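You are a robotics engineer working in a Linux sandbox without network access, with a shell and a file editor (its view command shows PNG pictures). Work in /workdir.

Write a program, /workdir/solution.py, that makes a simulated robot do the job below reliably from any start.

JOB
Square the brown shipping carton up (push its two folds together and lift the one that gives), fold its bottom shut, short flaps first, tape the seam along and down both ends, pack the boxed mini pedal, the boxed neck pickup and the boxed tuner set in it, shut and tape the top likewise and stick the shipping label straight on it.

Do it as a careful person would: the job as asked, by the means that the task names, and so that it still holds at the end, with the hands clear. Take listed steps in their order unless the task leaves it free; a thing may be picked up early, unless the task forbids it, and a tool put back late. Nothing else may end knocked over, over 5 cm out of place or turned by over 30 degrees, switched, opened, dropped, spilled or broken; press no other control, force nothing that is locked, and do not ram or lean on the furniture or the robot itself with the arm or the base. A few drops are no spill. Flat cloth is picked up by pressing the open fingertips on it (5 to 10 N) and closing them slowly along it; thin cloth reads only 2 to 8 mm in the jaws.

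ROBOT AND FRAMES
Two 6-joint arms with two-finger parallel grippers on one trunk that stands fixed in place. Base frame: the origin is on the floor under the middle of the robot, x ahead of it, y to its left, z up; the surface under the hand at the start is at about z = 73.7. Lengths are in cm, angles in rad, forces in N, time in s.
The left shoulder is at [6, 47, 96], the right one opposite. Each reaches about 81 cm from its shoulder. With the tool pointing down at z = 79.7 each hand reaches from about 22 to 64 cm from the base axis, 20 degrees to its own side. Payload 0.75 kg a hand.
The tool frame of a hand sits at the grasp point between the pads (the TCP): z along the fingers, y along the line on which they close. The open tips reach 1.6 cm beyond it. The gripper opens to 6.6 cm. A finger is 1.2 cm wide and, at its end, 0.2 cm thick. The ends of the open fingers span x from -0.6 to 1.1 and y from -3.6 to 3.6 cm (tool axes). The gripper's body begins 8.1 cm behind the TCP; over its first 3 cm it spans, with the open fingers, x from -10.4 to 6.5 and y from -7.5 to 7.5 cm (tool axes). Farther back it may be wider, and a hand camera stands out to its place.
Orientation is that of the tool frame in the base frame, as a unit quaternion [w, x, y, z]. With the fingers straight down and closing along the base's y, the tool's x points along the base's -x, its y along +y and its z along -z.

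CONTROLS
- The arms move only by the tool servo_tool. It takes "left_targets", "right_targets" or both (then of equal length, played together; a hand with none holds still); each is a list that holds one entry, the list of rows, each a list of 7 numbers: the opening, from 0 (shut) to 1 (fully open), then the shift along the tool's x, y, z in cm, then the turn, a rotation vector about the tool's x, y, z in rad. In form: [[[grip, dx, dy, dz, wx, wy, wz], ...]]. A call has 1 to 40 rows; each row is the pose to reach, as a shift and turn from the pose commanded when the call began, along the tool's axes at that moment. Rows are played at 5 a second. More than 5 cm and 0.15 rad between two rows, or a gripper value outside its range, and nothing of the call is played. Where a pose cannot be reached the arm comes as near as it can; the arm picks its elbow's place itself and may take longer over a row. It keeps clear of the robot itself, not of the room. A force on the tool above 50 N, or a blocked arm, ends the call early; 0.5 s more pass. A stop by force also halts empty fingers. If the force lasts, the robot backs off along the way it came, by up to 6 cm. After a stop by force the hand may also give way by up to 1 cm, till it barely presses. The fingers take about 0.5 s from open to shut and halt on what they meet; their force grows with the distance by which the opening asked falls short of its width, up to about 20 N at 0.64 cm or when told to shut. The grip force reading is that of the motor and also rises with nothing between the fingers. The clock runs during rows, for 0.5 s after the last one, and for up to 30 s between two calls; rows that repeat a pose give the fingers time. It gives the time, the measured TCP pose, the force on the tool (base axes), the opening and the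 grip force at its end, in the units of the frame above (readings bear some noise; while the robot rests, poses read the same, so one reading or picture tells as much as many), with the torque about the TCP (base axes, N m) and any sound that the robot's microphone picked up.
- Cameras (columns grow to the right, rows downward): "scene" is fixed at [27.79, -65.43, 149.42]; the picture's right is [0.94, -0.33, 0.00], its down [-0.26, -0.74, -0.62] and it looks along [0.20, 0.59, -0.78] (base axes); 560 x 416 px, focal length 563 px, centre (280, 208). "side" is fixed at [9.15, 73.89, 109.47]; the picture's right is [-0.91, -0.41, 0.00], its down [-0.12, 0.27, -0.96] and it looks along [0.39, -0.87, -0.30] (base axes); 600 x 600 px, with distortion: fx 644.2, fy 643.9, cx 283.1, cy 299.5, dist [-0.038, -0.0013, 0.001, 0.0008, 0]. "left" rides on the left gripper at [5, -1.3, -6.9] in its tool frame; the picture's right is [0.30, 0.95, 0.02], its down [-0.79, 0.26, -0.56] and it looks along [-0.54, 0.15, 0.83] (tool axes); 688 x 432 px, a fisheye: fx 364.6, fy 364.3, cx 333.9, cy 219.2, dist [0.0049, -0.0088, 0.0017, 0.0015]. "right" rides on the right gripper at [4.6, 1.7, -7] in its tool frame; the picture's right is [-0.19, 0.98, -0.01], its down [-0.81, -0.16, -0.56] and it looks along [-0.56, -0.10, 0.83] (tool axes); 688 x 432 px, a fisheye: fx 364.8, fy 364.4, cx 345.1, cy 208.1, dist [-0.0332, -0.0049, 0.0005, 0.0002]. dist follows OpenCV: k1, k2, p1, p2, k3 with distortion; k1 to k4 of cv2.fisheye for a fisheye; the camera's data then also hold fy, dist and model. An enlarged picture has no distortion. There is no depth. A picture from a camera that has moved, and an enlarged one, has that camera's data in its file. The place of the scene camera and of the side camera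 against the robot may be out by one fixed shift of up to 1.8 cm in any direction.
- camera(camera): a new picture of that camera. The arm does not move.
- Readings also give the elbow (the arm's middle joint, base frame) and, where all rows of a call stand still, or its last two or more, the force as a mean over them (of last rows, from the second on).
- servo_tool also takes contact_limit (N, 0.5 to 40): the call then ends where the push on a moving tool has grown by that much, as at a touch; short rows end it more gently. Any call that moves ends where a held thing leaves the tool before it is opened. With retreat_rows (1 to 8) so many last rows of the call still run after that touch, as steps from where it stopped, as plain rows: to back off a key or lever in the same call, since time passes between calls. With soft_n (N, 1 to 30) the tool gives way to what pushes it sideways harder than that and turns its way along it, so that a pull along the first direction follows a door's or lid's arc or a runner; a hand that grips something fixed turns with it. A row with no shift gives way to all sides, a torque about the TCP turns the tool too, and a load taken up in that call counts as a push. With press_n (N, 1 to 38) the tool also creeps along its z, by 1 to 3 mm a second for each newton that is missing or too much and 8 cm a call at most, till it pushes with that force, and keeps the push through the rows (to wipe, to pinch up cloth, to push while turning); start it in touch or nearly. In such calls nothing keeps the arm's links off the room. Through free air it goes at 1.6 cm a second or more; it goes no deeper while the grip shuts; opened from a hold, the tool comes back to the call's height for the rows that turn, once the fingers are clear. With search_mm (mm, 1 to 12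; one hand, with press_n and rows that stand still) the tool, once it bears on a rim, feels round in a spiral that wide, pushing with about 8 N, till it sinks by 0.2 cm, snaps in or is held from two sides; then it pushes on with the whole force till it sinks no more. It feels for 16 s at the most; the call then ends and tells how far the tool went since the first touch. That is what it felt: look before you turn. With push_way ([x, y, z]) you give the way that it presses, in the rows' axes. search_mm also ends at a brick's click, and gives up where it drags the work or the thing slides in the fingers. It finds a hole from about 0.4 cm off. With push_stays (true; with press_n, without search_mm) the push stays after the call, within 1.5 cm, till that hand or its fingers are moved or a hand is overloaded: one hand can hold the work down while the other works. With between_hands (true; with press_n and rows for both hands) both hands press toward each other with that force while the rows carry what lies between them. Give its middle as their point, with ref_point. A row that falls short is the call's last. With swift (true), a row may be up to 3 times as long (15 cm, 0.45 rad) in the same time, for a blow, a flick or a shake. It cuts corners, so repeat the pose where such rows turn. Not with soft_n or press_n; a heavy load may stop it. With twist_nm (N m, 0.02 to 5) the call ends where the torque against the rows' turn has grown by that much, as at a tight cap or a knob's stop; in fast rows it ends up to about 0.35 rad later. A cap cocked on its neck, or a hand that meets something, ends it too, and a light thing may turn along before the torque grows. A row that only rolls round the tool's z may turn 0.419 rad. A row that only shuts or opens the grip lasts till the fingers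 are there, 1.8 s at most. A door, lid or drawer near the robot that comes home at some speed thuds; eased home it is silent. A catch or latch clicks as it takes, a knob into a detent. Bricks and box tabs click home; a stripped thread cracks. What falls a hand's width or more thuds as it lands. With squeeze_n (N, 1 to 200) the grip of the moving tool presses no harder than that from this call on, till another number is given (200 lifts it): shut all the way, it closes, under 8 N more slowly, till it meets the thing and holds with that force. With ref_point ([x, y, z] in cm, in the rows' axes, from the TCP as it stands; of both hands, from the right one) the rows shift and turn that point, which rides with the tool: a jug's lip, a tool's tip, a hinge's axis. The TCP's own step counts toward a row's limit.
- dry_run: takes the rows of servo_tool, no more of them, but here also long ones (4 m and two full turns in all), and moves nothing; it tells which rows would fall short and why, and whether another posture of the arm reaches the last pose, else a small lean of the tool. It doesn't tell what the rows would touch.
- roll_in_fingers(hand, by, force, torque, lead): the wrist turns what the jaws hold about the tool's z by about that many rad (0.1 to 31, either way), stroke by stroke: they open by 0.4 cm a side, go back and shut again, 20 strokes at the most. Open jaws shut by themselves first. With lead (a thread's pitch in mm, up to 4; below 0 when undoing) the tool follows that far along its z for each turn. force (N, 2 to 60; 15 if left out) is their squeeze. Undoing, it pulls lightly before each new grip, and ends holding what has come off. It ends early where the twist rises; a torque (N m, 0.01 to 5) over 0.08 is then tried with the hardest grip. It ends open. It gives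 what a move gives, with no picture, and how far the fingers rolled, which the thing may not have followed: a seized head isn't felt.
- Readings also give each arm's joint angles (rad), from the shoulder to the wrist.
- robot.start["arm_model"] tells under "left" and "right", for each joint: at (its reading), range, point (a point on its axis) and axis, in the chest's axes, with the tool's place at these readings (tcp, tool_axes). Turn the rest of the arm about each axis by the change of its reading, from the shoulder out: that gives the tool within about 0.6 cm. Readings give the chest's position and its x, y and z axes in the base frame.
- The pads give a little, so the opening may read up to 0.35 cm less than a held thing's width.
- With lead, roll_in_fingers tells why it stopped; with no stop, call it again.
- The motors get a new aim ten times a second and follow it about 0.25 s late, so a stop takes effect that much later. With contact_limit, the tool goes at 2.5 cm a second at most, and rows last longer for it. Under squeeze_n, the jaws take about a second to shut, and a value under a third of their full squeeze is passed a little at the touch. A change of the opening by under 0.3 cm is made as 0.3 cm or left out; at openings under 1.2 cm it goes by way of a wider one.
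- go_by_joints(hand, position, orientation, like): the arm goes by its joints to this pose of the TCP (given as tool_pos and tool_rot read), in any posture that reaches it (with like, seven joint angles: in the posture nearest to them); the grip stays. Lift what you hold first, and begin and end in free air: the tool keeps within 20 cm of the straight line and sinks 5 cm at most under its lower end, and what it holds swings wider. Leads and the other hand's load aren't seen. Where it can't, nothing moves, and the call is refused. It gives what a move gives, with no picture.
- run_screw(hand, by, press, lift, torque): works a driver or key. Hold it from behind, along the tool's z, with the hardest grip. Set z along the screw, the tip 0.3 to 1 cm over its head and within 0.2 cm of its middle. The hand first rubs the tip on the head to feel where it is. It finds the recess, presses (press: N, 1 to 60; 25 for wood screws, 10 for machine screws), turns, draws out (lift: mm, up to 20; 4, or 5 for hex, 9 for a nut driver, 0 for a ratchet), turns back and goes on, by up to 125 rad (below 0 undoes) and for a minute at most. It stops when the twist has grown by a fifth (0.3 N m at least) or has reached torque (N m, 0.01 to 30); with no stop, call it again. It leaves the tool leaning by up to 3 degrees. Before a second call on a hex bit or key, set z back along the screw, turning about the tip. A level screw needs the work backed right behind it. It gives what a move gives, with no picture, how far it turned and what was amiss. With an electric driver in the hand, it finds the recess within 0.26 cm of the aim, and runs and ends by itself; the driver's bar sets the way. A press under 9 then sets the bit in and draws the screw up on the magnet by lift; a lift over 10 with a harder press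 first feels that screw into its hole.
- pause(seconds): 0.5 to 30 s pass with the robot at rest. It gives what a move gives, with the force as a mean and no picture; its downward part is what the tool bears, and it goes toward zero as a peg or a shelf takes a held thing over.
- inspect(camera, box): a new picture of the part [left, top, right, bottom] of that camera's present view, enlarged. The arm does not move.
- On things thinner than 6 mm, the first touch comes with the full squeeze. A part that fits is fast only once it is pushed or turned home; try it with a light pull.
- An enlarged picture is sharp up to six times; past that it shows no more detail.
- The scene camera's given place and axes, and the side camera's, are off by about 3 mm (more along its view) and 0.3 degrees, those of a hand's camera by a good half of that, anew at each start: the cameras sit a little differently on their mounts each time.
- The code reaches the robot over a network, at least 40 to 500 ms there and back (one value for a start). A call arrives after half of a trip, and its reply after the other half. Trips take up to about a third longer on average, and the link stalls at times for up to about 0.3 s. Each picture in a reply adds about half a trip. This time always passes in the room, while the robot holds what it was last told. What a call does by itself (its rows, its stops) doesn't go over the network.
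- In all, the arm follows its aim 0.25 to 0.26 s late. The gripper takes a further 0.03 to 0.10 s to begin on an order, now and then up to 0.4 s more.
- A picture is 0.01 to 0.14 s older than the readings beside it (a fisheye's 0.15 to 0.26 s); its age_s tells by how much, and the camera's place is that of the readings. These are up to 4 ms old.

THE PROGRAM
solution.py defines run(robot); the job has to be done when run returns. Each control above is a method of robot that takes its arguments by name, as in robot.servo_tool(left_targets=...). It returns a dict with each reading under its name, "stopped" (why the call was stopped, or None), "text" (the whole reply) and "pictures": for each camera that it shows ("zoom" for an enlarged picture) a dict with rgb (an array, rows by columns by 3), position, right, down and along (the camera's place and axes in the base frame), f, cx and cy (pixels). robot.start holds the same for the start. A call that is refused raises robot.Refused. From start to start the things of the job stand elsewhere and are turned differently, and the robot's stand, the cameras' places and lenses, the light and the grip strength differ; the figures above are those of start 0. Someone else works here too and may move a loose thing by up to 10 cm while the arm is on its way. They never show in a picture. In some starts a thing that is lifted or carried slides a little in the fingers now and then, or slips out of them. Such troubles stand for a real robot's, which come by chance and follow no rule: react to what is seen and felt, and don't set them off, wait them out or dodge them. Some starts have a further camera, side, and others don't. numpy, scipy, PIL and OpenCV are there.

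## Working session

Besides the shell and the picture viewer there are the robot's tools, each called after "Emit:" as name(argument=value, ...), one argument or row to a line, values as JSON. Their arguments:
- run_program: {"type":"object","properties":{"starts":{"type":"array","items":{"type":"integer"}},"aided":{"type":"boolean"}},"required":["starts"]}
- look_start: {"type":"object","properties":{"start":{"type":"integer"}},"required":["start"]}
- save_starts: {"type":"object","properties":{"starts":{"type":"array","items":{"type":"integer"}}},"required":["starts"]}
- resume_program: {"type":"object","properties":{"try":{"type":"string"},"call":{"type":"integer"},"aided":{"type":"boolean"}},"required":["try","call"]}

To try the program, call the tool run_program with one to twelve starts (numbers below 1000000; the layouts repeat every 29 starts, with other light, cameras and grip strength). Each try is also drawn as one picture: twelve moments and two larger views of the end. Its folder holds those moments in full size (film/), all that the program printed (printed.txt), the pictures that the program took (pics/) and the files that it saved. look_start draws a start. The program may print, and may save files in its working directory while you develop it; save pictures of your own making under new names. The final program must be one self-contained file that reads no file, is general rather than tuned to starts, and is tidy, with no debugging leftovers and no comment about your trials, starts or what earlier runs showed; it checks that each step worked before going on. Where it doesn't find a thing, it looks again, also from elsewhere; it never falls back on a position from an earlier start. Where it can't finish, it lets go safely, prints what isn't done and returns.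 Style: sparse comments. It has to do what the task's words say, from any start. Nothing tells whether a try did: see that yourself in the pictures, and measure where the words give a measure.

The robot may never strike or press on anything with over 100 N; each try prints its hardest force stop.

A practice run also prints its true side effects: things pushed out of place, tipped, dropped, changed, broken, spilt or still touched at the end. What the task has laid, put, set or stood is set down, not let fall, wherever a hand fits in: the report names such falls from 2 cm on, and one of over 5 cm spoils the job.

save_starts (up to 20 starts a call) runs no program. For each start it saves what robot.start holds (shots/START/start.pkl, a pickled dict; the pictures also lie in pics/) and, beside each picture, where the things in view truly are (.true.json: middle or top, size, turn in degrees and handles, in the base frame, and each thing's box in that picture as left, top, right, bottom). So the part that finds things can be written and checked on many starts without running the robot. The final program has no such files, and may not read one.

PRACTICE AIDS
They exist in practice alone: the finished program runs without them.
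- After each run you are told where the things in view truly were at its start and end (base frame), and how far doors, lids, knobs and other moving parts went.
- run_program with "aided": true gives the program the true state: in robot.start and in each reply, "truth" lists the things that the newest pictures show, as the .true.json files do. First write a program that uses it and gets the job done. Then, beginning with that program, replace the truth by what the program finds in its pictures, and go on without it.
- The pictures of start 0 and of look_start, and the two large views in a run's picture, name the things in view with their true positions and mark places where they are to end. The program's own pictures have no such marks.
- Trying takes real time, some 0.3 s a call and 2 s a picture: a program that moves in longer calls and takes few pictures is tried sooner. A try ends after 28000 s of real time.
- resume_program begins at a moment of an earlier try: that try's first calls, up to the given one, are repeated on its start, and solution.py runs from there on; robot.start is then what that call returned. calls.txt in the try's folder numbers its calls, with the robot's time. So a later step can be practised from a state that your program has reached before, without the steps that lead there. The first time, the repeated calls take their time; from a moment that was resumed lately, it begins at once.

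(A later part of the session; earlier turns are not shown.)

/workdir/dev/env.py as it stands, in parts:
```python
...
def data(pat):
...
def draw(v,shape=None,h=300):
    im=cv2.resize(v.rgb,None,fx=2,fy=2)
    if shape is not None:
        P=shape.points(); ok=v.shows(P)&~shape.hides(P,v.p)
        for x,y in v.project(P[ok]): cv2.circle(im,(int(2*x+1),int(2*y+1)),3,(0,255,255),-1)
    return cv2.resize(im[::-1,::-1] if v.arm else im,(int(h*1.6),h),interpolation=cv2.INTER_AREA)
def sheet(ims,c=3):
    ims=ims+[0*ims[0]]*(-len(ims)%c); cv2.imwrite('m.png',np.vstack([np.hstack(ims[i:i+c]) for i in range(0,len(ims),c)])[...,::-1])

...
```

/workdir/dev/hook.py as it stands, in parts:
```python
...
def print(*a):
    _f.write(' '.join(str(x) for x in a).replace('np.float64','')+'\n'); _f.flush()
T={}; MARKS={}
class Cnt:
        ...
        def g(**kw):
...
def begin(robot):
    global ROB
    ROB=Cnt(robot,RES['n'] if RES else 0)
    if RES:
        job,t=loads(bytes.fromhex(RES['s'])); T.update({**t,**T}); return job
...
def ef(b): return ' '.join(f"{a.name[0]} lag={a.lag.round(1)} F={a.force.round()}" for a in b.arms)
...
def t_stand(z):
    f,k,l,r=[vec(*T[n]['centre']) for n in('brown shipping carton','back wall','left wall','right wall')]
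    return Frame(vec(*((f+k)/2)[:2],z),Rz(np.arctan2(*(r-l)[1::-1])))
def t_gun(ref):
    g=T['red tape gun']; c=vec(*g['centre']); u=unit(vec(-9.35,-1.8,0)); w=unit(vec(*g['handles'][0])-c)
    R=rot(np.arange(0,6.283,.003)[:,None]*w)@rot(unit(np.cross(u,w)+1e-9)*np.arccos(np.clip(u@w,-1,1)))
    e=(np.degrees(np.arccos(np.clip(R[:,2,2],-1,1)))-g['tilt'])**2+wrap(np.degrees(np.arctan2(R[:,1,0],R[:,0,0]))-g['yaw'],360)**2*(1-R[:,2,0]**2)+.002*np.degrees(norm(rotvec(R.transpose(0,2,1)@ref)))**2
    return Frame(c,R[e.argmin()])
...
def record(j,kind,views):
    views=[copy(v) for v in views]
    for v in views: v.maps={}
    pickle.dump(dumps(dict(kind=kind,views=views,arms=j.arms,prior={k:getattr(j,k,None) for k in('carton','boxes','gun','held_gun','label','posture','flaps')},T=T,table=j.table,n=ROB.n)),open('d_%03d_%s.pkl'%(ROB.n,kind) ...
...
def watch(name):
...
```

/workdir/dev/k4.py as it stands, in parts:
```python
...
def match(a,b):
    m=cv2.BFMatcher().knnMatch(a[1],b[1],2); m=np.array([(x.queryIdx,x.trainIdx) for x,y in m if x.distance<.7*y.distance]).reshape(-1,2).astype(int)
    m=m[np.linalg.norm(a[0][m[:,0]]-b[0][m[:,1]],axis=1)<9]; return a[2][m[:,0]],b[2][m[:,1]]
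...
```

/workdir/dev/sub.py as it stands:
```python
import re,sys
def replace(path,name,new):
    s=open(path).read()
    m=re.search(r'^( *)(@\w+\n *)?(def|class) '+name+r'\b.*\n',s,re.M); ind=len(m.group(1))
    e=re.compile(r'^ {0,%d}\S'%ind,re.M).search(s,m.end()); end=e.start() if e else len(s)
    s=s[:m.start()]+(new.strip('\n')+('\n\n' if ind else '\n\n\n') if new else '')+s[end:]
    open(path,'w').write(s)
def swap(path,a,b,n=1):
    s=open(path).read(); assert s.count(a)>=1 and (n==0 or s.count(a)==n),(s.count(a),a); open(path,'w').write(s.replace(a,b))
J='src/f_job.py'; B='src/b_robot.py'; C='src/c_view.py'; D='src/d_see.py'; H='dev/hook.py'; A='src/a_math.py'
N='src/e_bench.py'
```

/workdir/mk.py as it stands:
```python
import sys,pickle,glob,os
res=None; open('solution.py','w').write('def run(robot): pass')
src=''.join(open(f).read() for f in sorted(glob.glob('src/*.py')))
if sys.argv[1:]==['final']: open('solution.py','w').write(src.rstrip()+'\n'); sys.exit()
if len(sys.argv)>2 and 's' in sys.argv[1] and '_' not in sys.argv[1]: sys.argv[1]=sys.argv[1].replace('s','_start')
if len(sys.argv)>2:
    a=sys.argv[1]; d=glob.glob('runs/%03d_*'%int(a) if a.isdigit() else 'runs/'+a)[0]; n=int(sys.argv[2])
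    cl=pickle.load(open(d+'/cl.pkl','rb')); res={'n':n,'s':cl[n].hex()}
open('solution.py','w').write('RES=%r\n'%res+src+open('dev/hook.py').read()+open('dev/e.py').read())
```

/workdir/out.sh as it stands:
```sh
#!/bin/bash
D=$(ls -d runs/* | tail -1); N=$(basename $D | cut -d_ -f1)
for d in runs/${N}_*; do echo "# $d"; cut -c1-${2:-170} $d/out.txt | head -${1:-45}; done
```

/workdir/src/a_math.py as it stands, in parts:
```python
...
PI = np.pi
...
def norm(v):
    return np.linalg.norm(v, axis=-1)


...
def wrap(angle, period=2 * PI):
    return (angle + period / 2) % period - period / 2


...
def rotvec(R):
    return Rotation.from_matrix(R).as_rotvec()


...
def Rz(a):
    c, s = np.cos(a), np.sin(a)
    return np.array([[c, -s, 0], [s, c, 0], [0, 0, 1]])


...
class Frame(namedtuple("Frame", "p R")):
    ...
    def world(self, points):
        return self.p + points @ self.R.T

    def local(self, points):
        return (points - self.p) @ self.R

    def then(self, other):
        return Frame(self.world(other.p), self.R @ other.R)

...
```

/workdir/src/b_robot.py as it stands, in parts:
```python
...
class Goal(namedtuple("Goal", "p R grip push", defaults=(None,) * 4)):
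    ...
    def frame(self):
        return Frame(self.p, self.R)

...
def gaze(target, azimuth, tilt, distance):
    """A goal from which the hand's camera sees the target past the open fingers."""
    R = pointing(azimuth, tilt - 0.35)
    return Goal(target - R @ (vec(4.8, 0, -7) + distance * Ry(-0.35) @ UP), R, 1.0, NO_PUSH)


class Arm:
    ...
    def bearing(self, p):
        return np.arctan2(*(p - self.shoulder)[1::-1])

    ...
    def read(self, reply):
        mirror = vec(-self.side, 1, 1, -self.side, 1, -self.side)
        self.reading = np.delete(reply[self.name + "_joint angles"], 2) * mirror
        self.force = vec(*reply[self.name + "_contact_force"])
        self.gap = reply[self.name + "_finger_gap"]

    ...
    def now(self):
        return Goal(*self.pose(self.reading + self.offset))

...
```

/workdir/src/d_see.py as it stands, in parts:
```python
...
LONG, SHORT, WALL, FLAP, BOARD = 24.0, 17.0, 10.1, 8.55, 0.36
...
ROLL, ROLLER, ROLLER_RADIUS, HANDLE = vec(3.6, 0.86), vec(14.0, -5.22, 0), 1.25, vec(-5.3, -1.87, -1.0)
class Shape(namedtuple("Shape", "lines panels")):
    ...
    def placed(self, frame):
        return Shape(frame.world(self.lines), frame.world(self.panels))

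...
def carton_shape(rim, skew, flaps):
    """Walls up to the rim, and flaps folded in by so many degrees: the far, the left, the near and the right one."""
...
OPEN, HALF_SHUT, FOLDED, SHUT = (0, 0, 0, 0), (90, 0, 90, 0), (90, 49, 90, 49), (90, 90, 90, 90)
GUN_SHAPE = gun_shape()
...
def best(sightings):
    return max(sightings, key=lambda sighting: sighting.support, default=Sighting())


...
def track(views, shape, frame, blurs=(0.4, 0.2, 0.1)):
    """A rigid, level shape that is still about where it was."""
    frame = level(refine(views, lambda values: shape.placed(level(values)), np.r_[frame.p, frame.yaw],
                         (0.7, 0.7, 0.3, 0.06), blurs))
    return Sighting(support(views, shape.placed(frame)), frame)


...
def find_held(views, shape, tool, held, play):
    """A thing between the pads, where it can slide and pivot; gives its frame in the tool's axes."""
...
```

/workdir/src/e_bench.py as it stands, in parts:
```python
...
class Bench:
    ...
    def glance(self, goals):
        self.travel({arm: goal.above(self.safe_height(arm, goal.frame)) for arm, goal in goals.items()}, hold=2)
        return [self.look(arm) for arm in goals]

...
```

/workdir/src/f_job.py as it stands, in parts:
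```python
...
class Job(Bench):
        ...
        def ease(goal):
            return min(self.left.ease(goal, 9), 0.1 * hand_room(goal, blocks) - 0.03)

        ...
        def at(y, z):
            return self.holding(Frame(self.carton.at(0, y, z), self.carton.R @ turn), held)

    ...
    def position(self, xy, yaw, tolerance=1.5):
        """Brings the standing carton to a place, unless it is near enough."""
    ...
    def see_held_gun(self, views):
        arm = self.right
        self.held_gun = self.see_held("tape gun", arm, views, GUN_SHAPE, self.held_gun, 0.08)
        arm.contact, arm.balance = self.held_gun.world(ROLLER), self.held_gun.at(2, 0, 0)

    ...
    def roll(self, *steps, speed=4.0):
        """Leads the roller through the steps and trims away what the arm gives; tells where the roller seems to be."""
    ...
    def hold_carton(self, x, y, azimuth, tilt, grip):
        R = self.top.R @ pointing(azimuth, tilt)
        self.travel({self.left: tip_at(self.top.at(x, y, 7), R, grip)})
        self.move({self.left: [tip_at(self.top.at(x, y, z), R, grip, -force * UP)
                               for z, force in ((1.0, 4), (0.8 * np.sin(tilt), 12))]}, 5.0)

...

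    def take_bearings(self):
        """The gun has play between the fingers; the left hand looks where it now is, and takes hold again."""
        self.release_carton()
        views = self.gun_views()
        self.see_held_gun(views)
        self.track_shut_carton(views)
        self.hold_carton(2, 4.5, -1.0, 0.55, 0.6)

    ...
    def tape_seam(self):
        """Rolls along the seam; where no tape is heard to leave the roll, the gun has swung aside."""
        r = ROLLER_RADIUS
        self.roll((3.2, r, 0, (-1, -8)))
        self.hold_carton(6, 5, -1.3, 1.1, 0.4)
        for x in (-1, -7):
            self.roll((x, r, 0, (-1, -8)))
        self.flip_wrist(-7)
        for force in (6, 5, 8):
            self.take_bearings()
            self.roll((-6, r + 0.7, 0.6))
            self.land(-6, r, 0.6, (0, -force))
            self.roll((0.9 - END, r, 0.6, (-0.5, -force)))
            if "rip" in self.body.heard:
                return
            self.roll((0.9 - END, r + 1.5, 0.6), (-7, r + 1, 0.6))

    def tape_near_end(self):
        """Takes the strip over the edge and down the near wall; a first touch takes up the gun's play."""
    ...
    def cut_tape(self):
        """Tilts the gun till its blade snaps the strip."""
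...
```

View /workdir/m.png

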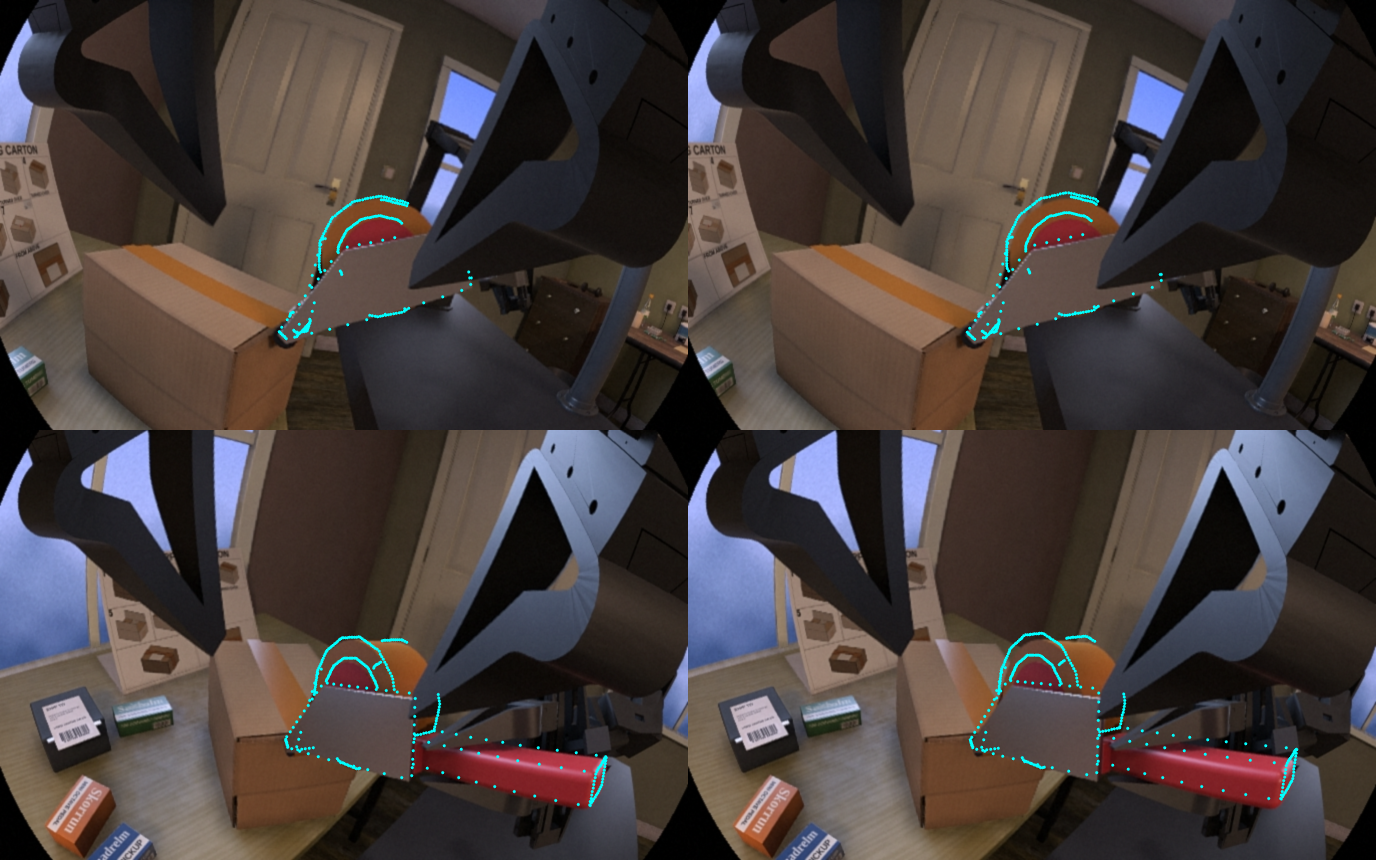

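```bash
cd /workdir && cp -r src old/src_133 && cat > /tmp/p.py <<'E'
exec(open('dev/sub.py').read())
swap(J,"def take_bearings(self):","def take_bearings(self, aside):")
swap(J,"self.hold_carton(2, 4.5, -1.0, 0.55, 0.6)","self.hold_carton(2, aside, -1.0, 0.55, 0.6)")
swap(J,"""            self.take_bearings()
            self.roll((-6,""","""            self.take_bearings(4.5)
            self.roll((-6,""")
swap(J,"""            self.take_bearings()
            self.roll((-wall""","""            self.take_bearings(0)
            self.roll((-wall""")
E
python3 /tmp/p.py; cat > dev/e.py <<'E'
tape_report=tape_detail
_g=Job.gun_views
def gun_views(j):
    V=_g(j); target=j.right.now.frame.then(j.held_gun).at(9,-3,0)
    W=[j.glance({j.left:gaze(target,j.left.bearing(target)+a,t,d)})[0] for a,t,d in((0.6,0.6,30),(0,0.4,28),(-0.8,0.5,28))]
    record(j,'more',V+W); return V
Job.gun_views=gun_views
def run(robot):
    j=begin(robot); j.tape_near_end(); j.cut_tape()
E
python3 mk.py 133s48 248
```

```text
(no output)
```

Emit:
resume_program(
  try="133_start48",
  call=248,
  aided=true,
)

```text
start 48: the program ran to its end; ended at 478 s after 35 calls; force stops 0; side effects: ship gun is still touched; picture: runs/134_start48/film.png
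truly, at the start (base frame, cm): brown shipping carton middle [45.7, -3.4, 73.9], turned -83.0 degrees; boxed mini pedal middle [49.0, 23.1, 75.8], turned 107.0 degrees; brown shipping carton inside top [41.3, -3.9, 82.5], turned -83.0 degrees; boxed neck pickup middle [38.2, 17.3, 75.5], turned 72.0 degrees; boxed tuner set middle [62.6, 8.5, 75.6], turned -95.0 degrees; shipping label middle [59.7, 23.0, 81.2], turned -83.0 degrees; brown shipping carton front bottom flap middle [36.4, -4.5, 73.9], turned to 0.0 degrees (shut 90.0, open 0.0); brown shipping carton left bottom flap middle [36.4, -1.0, 74.5], turned to 0.0 degrees (shut 90.0, open 0.0); brown shipping carton back bottom flap middle [38.4, -21.4, 74.8], turned to 0.0 degrees (shut 90.0, open 0.0); brown shipping carton left wall middle [45.3, 0.1, 74.5], turned to 2.0 degrees (shut 90.0, open 0.0); brown shipping carton right bottom flap middle [39.2, -24.8, 74.2], turned to -0.0 degrees (shut 90.0, open 0.0); brown shipping carton back wall middle [47.8, -20.3, 74.8], turned to 178.0 degrees (shut 90.0, open 0.0); brown shipping carton right wall middle [48.2, -23.8, 74.2], turned to 2.0 degrees (shut 90.0, open 0.0); brown shipping carton left top flap middle [54.2, 1.2, 74.5], turned to 0.0 degrees (shut 90.0, open 0.0); brown shipping carton front top flap middle [55.1, -2.3, 73.9], turned to 0.0 degrees (shut 90.0, open 0.0); brown shipping carton back top flap middle [57.1, -19.1, 74.8], turned to 0.0 degrees (shut 90.0, open 0.0)
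truly, at the end (base frame, cm): brown shipping carton middle [38.2, -13.8, 87.3], turned -22.0 degrees; boxed mini pedal middle [45.2, 26.1, 75.8], turned 129.0 degrees; brown shipping carton inside top [41.5, -5.7, 91.8], turned -22.0 degrees; boxed neck pickup middle [36.2, 24.0, 75.5], turned -64.0 degrees; boxed tuner set middle [62.6, 8.5, 75.6], turned -95.0 degrees; shipping label middle [59.7, 23.0, 81.2], turned -83.0 degrees; red tape gun middle [25.3, -1.3, 114.2], turned -8.0 degrees; brown shipping carton back bottom flap middle [43.7, -1.9, 92.4], turned to 90.3 degrees (shut 90.0, open 0.0); brown shipping carton back wall middle [45.3, 2.1, 87.3], turned to 92.3 degrees (shut 90.0, open 0.0); brown shipping carton left bottom flap middle [34.4, -3.0, 92.0], turned to 90.0 degrees (shut 90.0, open 0.0); brown shipping carton right bottom flap middle [49.1, -8.7, 92.0], turned to 90.0 degrees (shut 90.0, open 0.0); brown shipping carton front bottom flap middle [39.8, -9.8, 92.4], turned to 90.2 degrees (shut 90.0, open 0.0); brown shipping carton left wall middle [30.5, -1.2, 87.3], turned to 87.7 degrees (shut 90.0, open 0.0); brown shipping carton right wall middle [53.1, -10.4, 87.3], turned to 87.7 degrees (shut 90.0, open 0.0); brown shipping carton back top flap middle [45.3, 1.9, 77.9], turned to 2.0 degrees (shut 90.0, open 0.0); brown shipping carton left top flap middle [30.5, -1.2, 78.3], turned to 0.0 degrees (shut 90.0, open 0.0)
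truly, parts that move: brown shipping carton front bottom flap turns from 90 (shut) to 0 (open) degrees: 0 at the start, -1.6 to 90.3 on the way, 90.2 at the end; brown shipping carton left bottom flap turns from 90 (shut) to 0 (open) degrees: 0 at the start, 0 to 150 on the way, 90 at the end; brown shipping carton back bottom flap turns from 90 (shut) to 0 (open) degrees: 0 at the start, 0 to 90.3 on the way, 90.3 at the end; brown shipping carton left wall turns from 90 (shut) to 0 (open) degrees: 2 at the start, 2 to 135 on the way, 87.7 at the end; brown shipping carton right bottom flap turns from 90 (shut) to 0 (open) degrees: -0 at the start, -0 to 148.1 on the way, 90 at the end; brown shipping carton back wall turns from 90 (shut) to 0 (open) degrees: 178 at the start, 45 to 178 on the way, 92.3 at the end; brown shipping carton right wall turns from 90 (shut) to 0 (open) degrees: 2 at the start, 2 to 135 on the way, 87.7 at the end; brown shipping carton left top flap turns from 90 (shut) to 0 (open) degrees: 0 at the start, 0 to 0 on the way, 0 at the end
```

```bash
cd /workdir && ./out.sh 40 130; python3 mk.py 133s77 223
```

```text
# runs/134_start48
250 -14.3 -0.6 1.10 | -14.3 -0.1 -0.7 | -14.7 0.4 -0.7 lean 1.08 ax -7 4 piv 0 -1 -1 c 0.2 -0.1 
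252 -12.1 -0.6 1.10 4 0 | -13.5 0.2 -1.4 | -14.0 1.2 -1.4 lean 1.05 ax -7 5 piv 1 -1 -1 c 0.4 -0.2 r
254 -13.1 -0.6 1.10 | -13.5 0.0 -0.8 | -14.0 1.2 -0.6 lean 1.06 ax -6 5 piv 1 0 -1 c 0.4 -0.2 
 held [0.44] [ 0.1 -0.  -0.1] [ 0.03 -0.01 -0.03]
   roller err [ 0.15 -0.06  0.61] piv 0.56 pad -3.4
 track [0.28] [0.  0.2]
269 -14.1 -0.5 1.10 | -14.1 -0.1 -0.2 | -14.4 0.3 -0.4 lean 1.06 ax -6 6 piv 3 -1 -2 c 0.1 0.1 
271 -12.6 -0.5 1.10 4 0 | -13.8 0.2 -1.2 | -14.1 0.7 -1.3 lean 1.04 ax -6 7 piv 3 -1 -2 c 0.2 0.2 
273 -12.6 -2.2 1.10 4 -1 | -13.6 0.0 -2.4 | -14.1 0.5 -2.5 lean 1.03 ax -6 7 piv 3 -1 -2 c 0.3 0.2 r
275 -12.6 -4.3 1.10 4 -1 | -13.6 -0.0 -4.3 | -14.1 0.5 -4.4 lean 1.02 ax -5 8 piv 4 -1 -2 c 0.3 0.3 r
277 -13.1 -4.2 0.90 6 0 | -12.3 -0.4 -4.3 | -14.0 0.2 -5.3 lean 0.79 ax -3 8 piv 4 0 -6 c 0.3 0.3 
279 -13.1 -4.2 0.80 6 0 | -12.4 -0.2 -4.2 | -14.1 0.1 -5.0 lean 0.70 ax -1 8 piv 4 -1 -6 c 0.3 0.3 S
281 -15.6 4.0 0.80 | -15.8 0.3 4.1 | -17.4 0.8 3.4 lean 0.68 ax -2 9 piv 4 -1 -6 c 0.3 0.3 
 tape
```

Emit:
resume_program(
  try="133_start77",
  call=223,
  aided=true,
)

```text
start 77: the program ran to its end; ended at 562 s after 35 calls; force stops 0; side effects: ship gun is still touched; picture: runs/135_start77/film.png
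truly, at the start (base frame, cm): brown shipping carton middle [45.7, -3.4, 73.9], turned -83.0 degrees; boxed mini pedal middle [49.0, 23.1, 75.8], turned 107.0 degrees; brown shipping carton inside top [41.3, -3.9, 82.5], turned -83.0 degrees; boxed neck pickup middle [38.2, 17.3, 75.5], turned 72.0 degrees; boxed tuner set middle [62.6, 8.5, 75.6], turned -95.0 degrees; shipping label middle [59.7, 23.0, 81.2], turned -83.0 degrees; brown shipping carton front bottom flap middle [36.4, -4.5, 73.9], turned to 0.0 degrees (shut 90.0, open 0.0); brown shipping carton left bottom flap middle [36.4, -1.0, 74.5], turned to 0.0 degrees (shut 90.0, open 0.0); brown shipping carton back bottom flap middle [38.4, -21.4, 74.8], turned to 0.0 degrees (shut 90.0, open 0.0); brown shipping carton left wall middle [45.3, 0.1, 74.5], turned to 2.0 degrees (shut 90.0, open 0.0); brown shipping carton right bottom flap middle [39.2, -24.8, 74.2], turned to -0.0 degrees (shut 90.0, open 0.0); brown shipping carton back wall middle [47.8, -20.3, 74.8], turned to 178.0 degrees (shut 90.0, open 0.0); brown shipping carton right wall middle [48.2, -23.8, 74.2], turned to 2.0 degrees (shut 90.0, open 0.0); brown shipping carton left top flap middle [54.2, 1.2, 74.5], turned to 0.0 degrees (shut 90.0, open 0.0); brown shipping carton front top flap middle [55.1, -2.3, 73.9], turned to 0.0 degrees (shut 90.0, open 0.0); brown shipping carton back top flap middle [57.1, -19.1, 74.8], turned to 0.0 degrees (shut 90.0, open 0.0)
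truly, at the end (base frame, cm): brown shipping carton middle [37.8, -14.0, 87.3], turned -23.0 degrees; boxed mini pedal middle [45.0, 26.1, 75.8], turned 128.0 degrees; brown shipping carton inside top [41.2, -6.0, 91.8], turned -23.0 degrees; boxed neck pickup middle [38.3, 20.2, 75.5], turned -64.0 degrees; boxed tuner set middle [62.6, 8.5, 75.6], turned -95.0 degrees; shipping label middle [59.7, 23.0, 81.2], turned -83.0 degrees; red tape gun middle [24.9, -1.1, 114.0], turned -13.0 degrees; brown shipping carton back bottom flap middle [43.6, -2.3, 92.4], turned to 90.3 degrees (shut 90.0, open 0.0); brown shipping carton back wall middle [45.3, 1.7, 87.3], turned to 92.3 degrees (shut 90.0, open 0.0); brown shipping carton left bottom flap middle [34.3, -3.1, 92.0], turned to 90.0 degrees (shut 90.0, open 0.0); brown shipping carton right bottom flap middle [48.8, -9.1, 92.0], turned to 90.1 degrees (shut 90.0, open 0.0); brown shipping carton front bottom flap middle [39.5, -10.0, 92.4], turned to 90.2 degrees (shut 90.0, open 0.0); brown shipping carton left wall middle [30.4, -1.3, 87.3], turned to 87.7 degrees (shut 90.0, open 0.0); brown shipping carton right wall middle [52.7, -11.0, 87.3], turned to 87.7 degrees (shut 90.0, open 0.0); brown shipping carton back top flap middle [45.3, 1.6, 77.9], turned to 1.2 degrees (shut 90.0, open 0.0); brown shipping carton left top flap middle [30.4, -1.3, 78.3], turned to 0.0 degrees (shut 90.0, open 0.0)
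truly, parts that move: brown shipping carton front bottom flap turns from 90 (shut) to 0 (open) degrees: 0 at the start, -1.2 to 90.3 on the way, 90.2 at the end; brown shipping carton left bottom flap turns from 90 (shut) to 0 (open) degrees: 0 at the start, 0 to 150.1 on the way, 90 at the end; brown shipping carton back bottom flap turns from 90 (shut) to 0 (open) degrees: 0 at the start, 0 to 90.3 on the way, 90.3 at the end; brown shipping carton left wall turns from 90 (shut) to 0 (open) degrees: 2 at the start, 2 to 135 on the way, 87.7 at the end; brown shipping carton right bottom flap turns from 90 (shut) to 0 (open) degrees: -0 at the start, -0 to 151.2 on the way, 90.1 at the end; brown shipping carton back wall turns from 90 (shut) to 0 (open) degrees: 178 at the start, 45 to 178 on the way, 92.3 at the end; brown shipping carton right wall turns from 90 (shut) to 0 (open) degrees: 2 at the start, 2 to 135 on the way, 87.7 at the end; brown shipping carton left top flap turns from 90 (shut) to 0 (open) degrees: 0 at the start, 0 to 0 on the way, 0 at the end
```

```bash
cd /workdir && ./out.sh 40 130; python3 mk.py 133s106 283
```

```text
# runs/135_start77
225 -14.3 -0.6 1.10 | -14.4 -0.1 -0.6 | -14.4 0.5 -0.6 lean 1.07 ax -8 4 piv 0 0 -1 c 0.2 -0.2 
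227 -12.1 -0.6 1.10 4 0 | -12.8 0.1 -1.2 | -14.0 0.8 -2.6 lean 0.97 ax -8 5 piv 0 0 -6 c 0.3 -0.2 r
229 -13.1 -0.6 1.10 | -13.3 -0.1 -0.4 | -14.6 0.8 -1.9 lean 0.97 ax -7 6 piv 1 0 -7 c 0.3 -0.2 
 held [0.37] [-0.5 -0.5  0.1] [0.01 0.01 0.11]
   roller err [-0.11 -0.11  0.01] piv 0.51 pad -2.7
 track [0.26] [0.1 0.2]
244 -14.1 -0.5 1.10 | -14.3 0.0 -0.4 | -14.3 0.0 -0.2 lean 1.08 ax -8 3 piv -1 -2 0 c 0.0 0.1 
246 -12.6 -0.5 1.10 4 0 | -13.4 0.1 -1.3 | -14.1 0.2 -2.0 lean 1.01 ax -7 4 piv 0 -1 -4 c 0.2 0.1 r
248 -12.6 -2.2 1.10 4 -1 | -13.3 0.0 -2.3 | -14.0 -0.1 -3.0 lean 1.01 ax -6 4 piv 0 -2 -3 c 0.2 0.1 r
250 -12.6 -4.3 1.10 4 -1 | -13.1 -0.1 -4.4 | -14.1 -0.2 -5.3 lean 0.99 ax -5 5 piv 1 -2 -4 c 0.2 0.1 r
252 -13.1 -4.2 0.90 6 0 | -12.3 -0.1 -4.2 | -14.0 -0.5 -5.4 lean 0.78 ax -3 5 piv 2 -3 -6 c 0.2 0.1 
254 -13.1 -4.2 0.80 6 0 | -12.2 -0.1 -4.2 | -14.1 -0.5 -5.3 lean 0.68 ax -1 5 piv 2 -4 -7 c 0.2 0.1 S
256 -15.6 4.0 0.80 | -15.7 0.1 4.2 | -17.6 -0.2 3.2 lean 0.68 ax -2 6 piv 2 -3 -6 c 0.2 0.1 
 tape
```

Emit:
resume_program(
  try="133_start106",
  call=283,
  aided=true,
)

```text
start 106: the program ran to its end; ended at 535 s after 35 calls; force stops 0; side effects: ship gun is still touched; picture: runs/136_start106/film.png
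truly, at the start (base frame, cm): brown shipping carton middle [45.7, -3.4, 73.9], turned -83.0 degrees; boxed mini pedal middle [49.0, 23.1, 75.8], turned 107.0 degrees; brown shipping carton inside top [41.3, -3.9, 82.5], turned -83.0 degrees; boxed neck pickup middle [38.2, 17.3, 75.5], turned 72.0 degrees; boxed tuner set middle [62.6, 8.5, 75.6], turned -95.0 degrees; shipping label middle [59.7, 23.0, 81.2], turned -83.0 degrees; brown shipping carton front bottom flap middle [36.4, -4.5, 73.9], turned to 0.0 degrees (shut 90.0, open 0.0); brown shipping carton back bottom flap middle [38.4, -21.4, 74.8], turned to 0.0 degrees (shut 90.0, open 0.0); brown shipping carton left bottom flap middle [36.4, -1.0, 74.5], turned to 0.0 degrees (shut 90.0, open 0.0); brown shipping carton right bottom flap middle [39.2, -24.8, 74.2], turned to -0.0 degrees (shut 90.0, open 0.0); brown shipping carton back wall middle [47.8, -20.3, 74.8], turned to 178.0 degrees (shut 90.0, open 0.0); brown shipping carton left wall middle [45.3, 0.1, 74.5], turned to 2.0 degrees (shut 90.0, open 0.0); brown shipping carton right wall middle [48.2, -23.8, 74.2], turned to 2.0 degrees (shut 90.0, open 0.0); power lead middle [32.5, 39.8, 73.9]; power plug middle [42.9, 38.5, 74.2], turned -83.0 degrees; brown shipping carton left top flap middle [54.2, 1.2, 74.5], turned to 0.0 degrees (shut 90.0, open 0.0)
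truly, at the end (base frame, cm): brown shipping carton middle [38.2, -14.2, 87.3], turned -24.0 degrees; boxed mini pedal middle [44.9, 25.8, 75.8], turned 142.0 degrees; brown shipping carton inside top [41.7, -6.3, 91.8], turned -24.0 degrees; boxed neck pickup middle [38.1, 19.8, 75.5], turned -26.0 degrees; boxed tuner set middle [62.6, 8.5, 75.6], turned -95.0 degrees; shipping label middle [59.7, 23.0, 81.2], turned -83.0 degrees; red tape gun middle [25.1, -1.5, 114.2], turned -12.0 degrees; brown shipping carton back bottom flap middle [44.1, -2.6, 92.4], turned to 90.3 degrees (shut 90.0, open 0.0); brown shipping carton back wall middle [45.8, 1.3, 87.3], turned to 92.3 degrees (shut 90.0, open 0.0); brown shipping carton left bottom flap middle [34.7, -3.4, 92.0], turned to 90.0 degrees (shut 90.0, open 0.0); brown shipping carton right bottom flap middle [49.2, -9.5, 92.0], turned to 90.0 degrees (shut 90.0, open 0.0); brown shipping carton front bottom flap middle [39.9, -10.3, 92.4], turned to 90.2 degrees (shut 90.0, open 0.0); brown shipping carton left wall middle [30.9, -1.5, 87.3], turned to 87.7 degrees (shut 90.0, open 0.0); brown shipping carton back top flap middle [45.8, 1.2, 77.9], turned to 1.5 degrees (shut 90.0, open 0.0); brown shipping carton right wall middle [53.1, -11.4, 87.3], turned to 87.7 degrees (shut 90.0, open 0.0); brown shipping carton left top flap middle [30.9, -1.5, 78.3], turned to 0.0 degrees (shut 90.0, open 0.0)
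truly, parts that move: brown shipping carton front bottom flap turns from 90 (shut) to 0 (open) degrees: 0 at the start, -1.8 to 90.3 on the way, 90.2 at the end; brown shipping carton back bottom flap turns from 90 (shut) to 0 (open) degrees: 0 at the start, 0 to 90.3 on the way, 90.3 at the end; brown shipping carton left bottom flap turns from 90 (shut) to 0 (open) degrees: 0 at the start, 0 to 149.7 on the way, 90 at the end; brown shipping carton right bottom flap turns from 90 (shut) to 0 (open) degrees: -0 at the start, -0.1 to 148.9 on the way, 90 at the end; brown shipping carton back wall turns from 90 (shut) to 0 (open) degrees: 178 at the start, 45 to 178 on the way, 92.3 at the end; brown shipping carton left wall turns from 90 (shut) to 0 (open) degrees: 2 at the start, 2 to 135 on the way, 87.7 at the end; brown shipping carton right wall turns from 90 (shut) to 0 (open) degrees: 2 at the start, 2 to 135 on the way, 87.7 at the end; brown shipping carton left top flap turns from 90 (shut) to 0 (open) degrees: 0 at the start, 0 to 0 on the way, 0 at the end
```

```bash
cd /workdir && ./out.sh 40 130
```

```text
# runs/136_start106
285 -14.3 -0.6 1.10 | -14.3 -0.3 -0.7 | -14.8 0.1 -1.0 lean 1.06 ax -8 4 piv 0 0 -2 c 0.3 -0.1 
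287 -12.1 -0.6 1.10 4 0 | -13.6 0.0 -1.4 | -14.1 0.5 -1.6 lean 1.05 ax -8 5 piv 1 -1 -1 c 0.3 -0.1 r
289 -13.1 -0.6 1.10 | -13.5 -0.1 -0.2 | -14.0 0.3 -0.6 lean 1.05 ax -7 5 piv 0 -1 -2 c 0.3 -0.1 
 held [0.43] [-0.3 -0.2 -0.1] [ 0.03 -0.02 -0.02]
   roller err [0.12 0.11 0.77] piv 0.65 pad -3.3
 track [0.31] [0.3 0.2]
304 -14.1 -0.5 1.10 | -14.3 0.1 -0.0 | -14.7 0.8 0.1 lean 1.06 ax -7 7 piv 3 0 -1 c 0.3 -0.0 
306 -12.6 -0.5 1.10 4 0 | -13.5 0.0 -1.1 | -14.1 0.8 -1.2 lean 1.04 ax -8 7 piv 3 0 -2 c 0.3 -0.0 
308 -12.6 -2.2 1.10 4 -1 | -13.3 -0.2 -2.3 | -14.2 0.6 -2.6 lean 1.02 ax -6 8 piv 4 0 -2 c 0.3 -0.0 r
310 -12.6 -4.3 1.10 4 -1 | -13.2 -0.1 -4.4 | -14.1 0.7 -4.6 lean 1.03 ax -6 8 piv 4 0 -2 c 0.3 -0.0 r
312 -13.1 -4.2 0.90 6 0 | -12.5 -0.0 -4.3 | -13.8 0.2 -4.9 lean 0.80 ax 2 11 piv 10 -3 -4 c 0.3 -0.0 
314 -13.1 -4.2 0.80 6 0 | -12.4 0.0 -4.3 | -13.8 0.4 -4.7 lean 0.70 ax 3 11 piv 10 -3 -4 c 0.3 -0.1 S
316 -15.6 4.0 0.80 | -15.7 0.2 4.0 | -17.1 0.6 3.6 lean 0.69 ax 3 11 piv 10 -3 -4 c 0.3 -0.1 
 tape
```

```bash
cd /workdir && cat > /tmp/a.py <<'E'
exec(open('dev/env.py').read())
ims=[]
for name,d in data('13[456]*/*more'):
    arm=d['arms'][1]; V=d['views']; h=d['prior']['held_gun']; g=t_gun(arm.now.frame.then(h).R)
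    c=d['prior']['carton']; tc=t_stand(d['table']); tc=Frame(tc.p,Rz(c.yaw+wrap(tc.yaw-c.yaw,PI)))
    for combo in ((0,1),(0,2),(0,3),(1,3),(1,4),(0,1,2),(0,1,3),(0,1,4),(2,4)):
        W=[V[k] for k in combo]
        s=find_held(W,GUN_SHAPE,arm.now.frame,h,0.08); est=arm.now.frame.then(s.frame)
        sh=carton_shape(FLAP+WALL,0.035,SHUT); cs=best(track(W,sh,c,(0.8,0.4,0.2,0.1)[f:]) for f in(0,1))
        print(name,combo,round(s.support,2),g.local(est.world(ROLLER))-ROLLER, np.degrees(rotvec(g.R.T@est.R)).round(),round(cs.support,2),'rel y %.2f'%(cs.frame.local(est.world(ROLLER))-tc.local(g.world(ROLLER)))[1])
    if '134' in name: ims+=[draw(v,GUN_SHAPE.placed(g),330) for v in V[2:]]
sheet(ims,3)
E
python3 /tmp/a.py
```

```text
134s48 265_more (0, 1) 0.44 [ 0.15 -0.06  0.61] [-2.  0.  2.] 0.28 rel y -0.56
134s48 265_more (0, 2) 0.29 [0.06 0.13 2.18] [-4. -5.  2.] 0.27 rel y -2.02
134s48 265_more (0, 3) 0.37 [ 0.07 -0.23  0.29] [-0.  0.  1.] 0.25 rel y -0.20
134s48 265_more (1, 3) 0.41 [ 0.12 -0.21  0.37] [-1.  0.  1.] 0.22 rel y -0.22
134s48 265_more (1, 4) 0.41 [ 0.13 -0.16  0.44] [-1.  0.  1.] 0.24 rel y -0.28
134s48 265_more (0, 1, 2) 0.38 [ 0.09 -0.26  0.36] [-0.  0.  1.] 0.24 rel y -0.26
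134s48 265_more (0, 1, 3) 0.41 [ 0.09 -0.23  0.46] [-1. -0.  1.] 0.23 rel y -0.38
134s48 265_more (0, 1, 4) 0.41 [ 0.1  -0.11  0.47] [-1.  0.  1.] 0.26 rel y -0.36
134s48 265_more (2, 4) 0.31 [ 0.06 -0.29  0.34] [0. 0. 1.] 0.25 rel y -0.11
135s77 240_more (0, 1) 0.37 [-0.11 -0.11  0.01] [0. 2. 0.] 0.26 rel y 0.08
135s77 240_more (0, 2) 0.32 [-0.15  0.19  0.26] [-2.  1.  1.] 0.26 rel y -0.08
135s77 240_more (0, 3) 0.35 [0.03 0.18 0.17] [-1.  2.  2.] 0.27 rel y 0.00
135s77 240_more (1, 3) 0.37 [-0.11 -0.07  0.39] [-1.  0.  0.] 0.21 rel y -0.17
135s77 240_more (1, 4) 0.43 [-0.1  -0.07  0.28] [-1.  1.  0.] 0.23 rel y -0.08
135s77 240_more (0, 1, 2) 0.36 [-0.19 -0.1   0.19] [-1.  1.  0.] 0.24 rel y -0.03
135s77 240_more (0, 1, 3) 0.37 [-0.15 -0.05  0.34] [-1.  1.  0.] 0.24 rel y -0.20
135s77 240_more (0, 1, 4) 0.42 [-0.13 -0.03  0.28] [-2.  1.  0.] 0.25 rel y -0.14
135s77 240_more (2, 4) 0.38 [-0.02  0.01  0.29] [-1.  1.  1.] 0.23 rel y -0.05
136s106 300_more (0, 1) 0.43 [0.12 0.11 0.77] [-3. -0.  2.] 0.3 rel y -0.63
136s106 300_more (0, 2) 0.34 [ 0.02 -0.03  0.37] [ 0. -0.  1.] 0.3 rel y -0.01
136s106 300_more (0, 3) 0.4 [ 0.03 -0.05  0.22] [-0.  1.  1.] 0.32 rel y 0.03
136s106 300_more (1, 3) 0.45 [ 0.03 -0.26  0.35] [0. 0. 1.] 0.23 rel y -0.12
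136s106 300_more (1, 4) 0.42 [ 0.06 -0.05  0.49] [-1.  0.  1.] 0.27 rel y -0.25
136s106 300_more (0, 1, 2) 0.4 [ 0.04 -0.17  0.42] [-0.  0.  1.] 0.24 rel y -0.21
136s106 300_more (0, 1, 3) 0.43 [ 0.03 -0.12  0.39] [-0.  0.  1.] 0.28 rel y -0.19
136s106 300_more (0, 1, 4) 0.41 [0.02 0.01 0.45] [-1.  0.  1.] 0.3 rel y -0.23
136s106 300_more (2, 4) 0.34 [-0.01 -0.18  0.46] [-0. -0.  1.] 0.27 rel y -0.15
```

View /workdir/m.png

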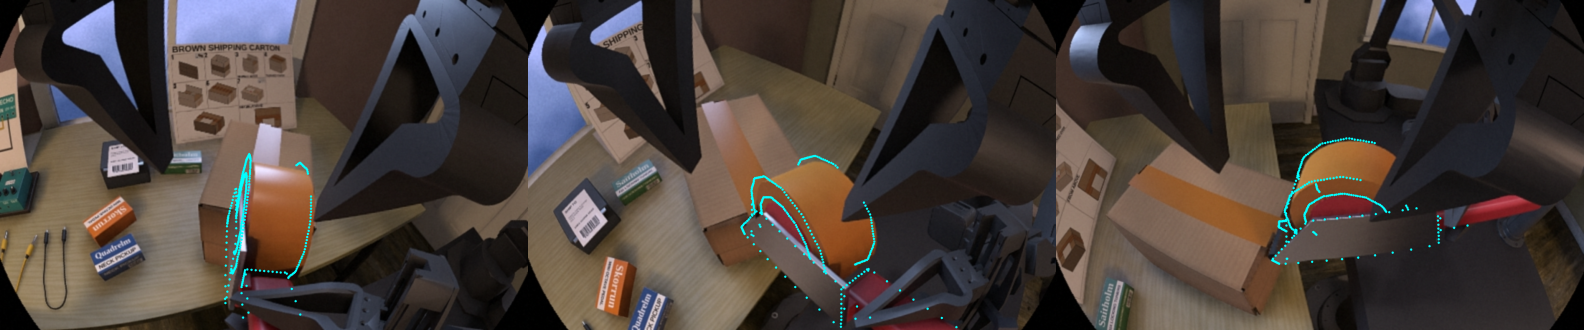

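```bash
cd /workdir && cat > /tmp/a.py <<'E'
exec(open('dev/env.py').read())
for name,d in data('134*/*more'):
    L,arm=d['arms']; h=d['prior']['held_gun']; t=arm.now.frame.then(h).at(9,-3,0)
    for a,ti,di in ((-.8,.5,28),(-.8,.5,33),(-.7,.55,33),(-.65,1.2,33),(.1,.9,33)):
        g=gaze(t,L.bearing(t)+a,ti,di); print(a,ti,di,norm(g.p-20*g.R[:,2]-L.shoulder),L.ease(g))
E
python3 /tmp/a.py
```

```text
-0.8 0.5 28 58.23482668563823 0.12651733143617677
-0.8 0.5 33 60.293625434394926 -0.07936254343949259
-0.7 0.55 33 58.15775332419677 0.13422466758032314
-0.65 1.2 33 39.21513745322717 0.8045966238578446
0.1 0.9 33 40.950043631429075 0.9650275845067409
```

```bash
cd /workdir && cat > /tmp/p.py <<'E'
exec(open('dev/sub.py').read())
replace(J,'gun_views','''    def gun_views(self, from_above=False):
        target = self.right.now.frame.then(self.held_gun).at(9, -3, 0)
        return [self.glance({self.left: gaze(target, self.left.bearing(target) + turn, tilt, 33)})[0]
                for turn, tilt in [(-0.65, 1.2), (0.1, 0.9)] + from_above * [(-0.65, 0.55)]]
''')
swap(J,"def take_bearings(self, aside):","def take_bearings(self, past_end):")
swap(J,"views = self.gun_views()\n        self.see_held_gun(views)","views = self.gun_views(from_above=past_end)\n        self.see_held_gun(views)")
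swap(J,"self.hold_carton(2, aside, -1.0, 0.55, 0.6)","self.hold_carton(2, 0 if past_end else 4.5, -1.0, 0.55, 0.6)")
swap(J,"self.take_bearings(4.5)","self.take_bearings(past_end=False)")
swap(J,"self.take_bearings(0)","self.take_bearings(past_end=True)")
E
python3 /tmp/p.py; cat > dev/e.py <<'E'
@watch('slide')
def _(j,t): c=t_stand(0); return c.p[:2].round(1),round(wrap(c.yaw,PI),2),ef(j.body)
def run(robot):
    j=begin(robot); j.flaps=FOLDED
    try: j.position(j.HOME,j.TAPING_YAW)
    except Exception: print(traceback.format_exc()[-420:])
E
python3 mk.py 133s48 338
```

```text
(no output)
```

Emit:
resume_program(
  try="133_start48",
  call=338,
  aided=true,
)

```text
start 48: the program ran to its end; ended at 660 s after 29 calls; force stops 0; side effects: none; picture: runs/137_start48/film.png
truly, at the start (base frame, cm): brown shipping carton middle [45.7, -3.4, 73.9], turned -83.0 degrees; boxed mini pedal middle [49.0, 23.1, 75.8], turned 107.0 degrees; brown shipping carton inside top [41.3, -3.9, 82.5], turned -83.0 degrees; boxed neck pickup middle [38.2, 17.3, 75.5], turned 72.0 degrees; boxed tuner set middle [62.6, 8.5, 75.6], turned -95.0 degrees; shipping label middle [59.7, 23.0, 81.2], turned -83.0 degrees; brown shipping carton front bottom flap middle [36.4, -4.5, 73.9], turned to 0.0 degrees (shut 90.0, open 0.0); brown shipping carton left bottom flap middle [36.4, -1.0, 74.5], turned to 0.0 degrees (shut 90.0, open 0.0); brown shipping carton back bottom flap middle [38.4, -21.4, 74.8], turned to 0.0 degrees (shut 90.0, open 0.0); brown shipping carton left wall middle [45.3, 0.1, 74.5], turned to 2.0 degrees (shut 90.0, open 0.0); brown shipping carton right bottom flap middle [39.2, -24.8, 74.2], turned to -0.0 degrees (shut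 90.0, open 0.0); brown shipping carton back wall middle [47.8, -20.3, 74.8], turned to 178.0 degrees (shut 90.0, open 0.0); brown shipping carton right wall middle [48.2, -23.8, 74.2], turned to 2.0 degrees (shut 90.0, open 0.0); brown shipping carton left top flap middle [54.2, 1.2, 74.5], turned to 0.0 degrees (shut 90.0, open 0.0); brown shipping carton front top flap middle [55.1, -2.3, 73.9], turned to 0.0 degrees (shut 90.0, open 0.0); brown shipping carton back top flap middle [57.1, -19.1, 74.8], turned to 0.0 degrees (shut 90.0, open 0.0)
truly, at the end (base frame, cm): brown shipping carton middle [37.7, -14.1, 87.3], turned -22.0 degrees; boxed mini pedal middle [45.2, 26.1, 75.8], turned 129.0 degrees; brown shipping carton inside top [40.9, -6.1, 91.8], turned -22.0 degrees; boxed neck pickup middle [36.2, 24.0, 75.5], turned -64.0 degrees; boxed tuner set middle [62.6, 8.5, 75.6], turned -95.0 degrees; shipping label middle [59.7, 23.0, 81.2], turned -83.0 degrees; brown shipping carton front bottom flap middle [39.3, -10.1, 92.4], turned to 90.1 degrees (shut 90.0, open 0.0); brown shipping carton back bottom flap middle [43.2, -2.3, 92.4], turned to 90.2 degrees (shut 90.0, open 0.0); brown shipping carton left bottom flap middle [33.9, -3.4, 92.0], turned to 90.0 degrees (shut 90.0, open 0.0); brown shipping carton back wall middle [44.8, 1.7, 87.3], turned to 92.2 degrees (shut 90.0, open 0.0); brown shipping carton left wall middle [30.0, -1.6, 87.3], turned to 87.8 degrees (shut 90.0, open 0.0); brown shipping carton right bottom flap middle [48.6, -9.0, 92.0], turned to 90.0 degrees (shut 90.0, open 0.0); brown shipping carton right wall middle [52.5, -10.8, 87.3], turned to 87.8 degrees (shut 90.0, open 0.0); brown shipping carton front top flap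 middle [37.7, -14.0, 77.9], turned to 0.9 degrees (shut 90.0, open 0.0); power plug middle [42.9, 38.5, 74.2], turned -83.0 degrees; power lead middle [32.5, 39.8, 73.9]
truly, parts that move: brown shipping carton front bottom flap turns from 90 (shut) to 0 (open) degrees: 0 at the start, 0 to 90.3 on the way, 90.1 at the end; brown shipping carton left bottom flap turns from 90 (shut) to 0 (open) degrees: 0 at the start, 0 to 90 on the way, 90 at the end; brown shipping carton back bottom flap turns from 90 (shut) to 0 (open) degrees: 0 at the start, 0 to 90.3 on the way, 90.2 at the end; brown shipping carton left wall turns from 90 (shut) to 0 (open) degrees: 2 at the start, 2 to 87.8 on the way, 87.8 at the end; brown shipping carton right bottom flap turns from 90 (shut) to 0 (open) degrees: -0 at the start, -0 to 90 on the way, 90 at the end; brown shipping carton back wall turns from 90 (shut) to 0 (open) degrees: 178 at the start, 92.2 to 178 on the way, 92.2 at the end; brown shipping carton right wall turns from 90 (shut) to 0 (open) degrees: 2 at the start, 2 to 87.8 on the way, 87.8 at the end; brown shipping carton left top flap turns from 90 (shut) to 0 (open) degrees: 0 at the start, 0 to 0 on the way, 0 at the end
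```

```bash
cd /workdir && ./out.sh 40 230; grep -n "stopped\|reach" runs/132_start48/calls.txt | cut -c1-260 | head -20
```

```text
# runs/137_start48
 w slide 339 [42.7 -7.2] -0.19 l lag=[-0.   0.1 -0.1] F=[  4. -13.   4.] r lag=[-0.2  0.1  0.4] F=[ 2.  0. -5.]
  CLIP 339 right 0.6 [ 0.21  1.06  0.31  1.03  2.   -1.61]
 w slide 340 [42.7 -7.2] -0.19 l lag=[ 0.1 -0.   0.1] F=[ 0. -3.  4.] r lag=[-0.2  0.  -0.3] F=[-16.  -5.   3.]
  CLIP 340 left 1.4 [-1.03  0.4   2.17  3.11  0.43 -3.12]
  ! 341 ['left hand out of reach, approached as far as the arm can: row 21 (row 21: joint 4, 6 at its end (1 is at the shoulder); short by 0.7 cm and 0.07 rad)']
 w slide 343 [42.6 -7.1] -0.23 l lag=[-0.1  0.  -0.1] F=[-2. -0.  2.] r lag=[-0.1 -0.   0. ] F=[10.  1. -2.]
 see inv 351 [0.27] [42.2 -7. ] -0.23 [85. 73. 88. 52.] 1.9 ([90, 90, 90, 90], '[-0.4  0.1  0. ] 0.3')
  CLIP 351 left 1.7 [-1.04  0.32  2.33  3.11  0.51 -3.12]
  ! 352 ['left hand out of reach, approached as far as the arm can: row 10 (row 10: joint 4 at its end (1 is at the shoulder); short by 1.3 cm and 0.035 rad)']
 w slide 354 [42.6 -7.1] -0.24 l lag=[ 0.2  0.2 -0. ] F=[-2.  1. -2.] r lag=[ 0.  0. -0.] F=[-0.  0. -1.]
 w slide 356 [42.6 -7.1] -0.24 l lag=[0.  0.1 0. ] F=[ 1. -2.  4.] r lag=[-0.2 -0.  -0.2] F=[-17.  -3.   3.]
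 w slide 357 [41.2 -6.2] -0.39 l lag=[0.1 0.1 0.2] F=[ 6. -8. -8.] r lag=[-0.  -0.  -0.1] F=[-10.  -2.   2.]
  CLIP 362 left 6.4 [-1.04  0.35  0.66 -3.02 -1.92  3.03]
 see inv 367 [0.27] [40.9 -6. ] -0.38 [85. 74. 88. 97.] 1.5 ([90, 90, 90, 90], '[-0.4  0.2  0. ] 0.5')
```

```bash
cd /workdir && for d in runs/122_*; do echo -n "$(basename $d): "; grep -E '^ see (inv|up)' $d/out.txt | python3 -c "
import sys,re
prev=None
for l in sys.stdin:
    m=re.match(r' see (\w+) (\d+) \[.*?\] \[(.*?)\] (\S+) \[(.*?)\]',l); y=float(m[4]); fl=[float(a) for a in m[5].split()]
    if abs(y+.42)<.3 and fl[1]<20 and fl[0]>50: print(m[1],m[2],m[3].split(),y,end=' | ')
print()"; done; grep -h "mark" runs/122_start46/out.txt runs/122_start32/out.txt 2>/dev/null | head -30
```

```text
122_start0: inv 137 ['41.1', '-6.3'] -0.44 | up 433 ['41.3', '-6.1'] -0.44 | 
122_start10: inv 184 ['41.1', '-6.6'] -0.43 | up 445 ['41.6', '-6.4'] -0.49 | 
122_start11: inv 156 ['41.5', '-6.5'] -0.44 | 
122_start12: inv 123 ['41.8', '-6.4'] -0.45 | up 389 ['41.8', '-6.7'] -0.49 | 
122_start13: inv 154 ['41.7', '-6.2'] -0.43 | up 421 ['41.7', '-6.'] -0.47 | 
122_start14: inv 145 ['41.6', '-6.1'] -0.45 | up 408 ['42.5', '-6.4'] -0.53 | up 417 ['42.1', '-6.1'] -0.49 | 
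122_start15: inv 142 ['41.4', '-6.1'] -0.44 | up 405 ['41.5', '-5.9'] -0.44 | 
122_start16: inv 160 ['41.1', '-6.5'] -0.44 | up 428 ['42.', '-6.3'] -0.5 | 
122_start3: inv 123 ['41.1', '-6.7'] -0.44 | up 385 ['41.8', '-6.4'] -0.49 | 
122_start7: inv 155 ['41.', '-6.3'] -0.43 | up 418 ['41.2', '-6.1'] -0.45 | 
122_start8: inv 108 ['41.6', '-6.5'] -0.43 | up 369 ['41.3', '-6.'] -0.44 | 
122_start9: 
```

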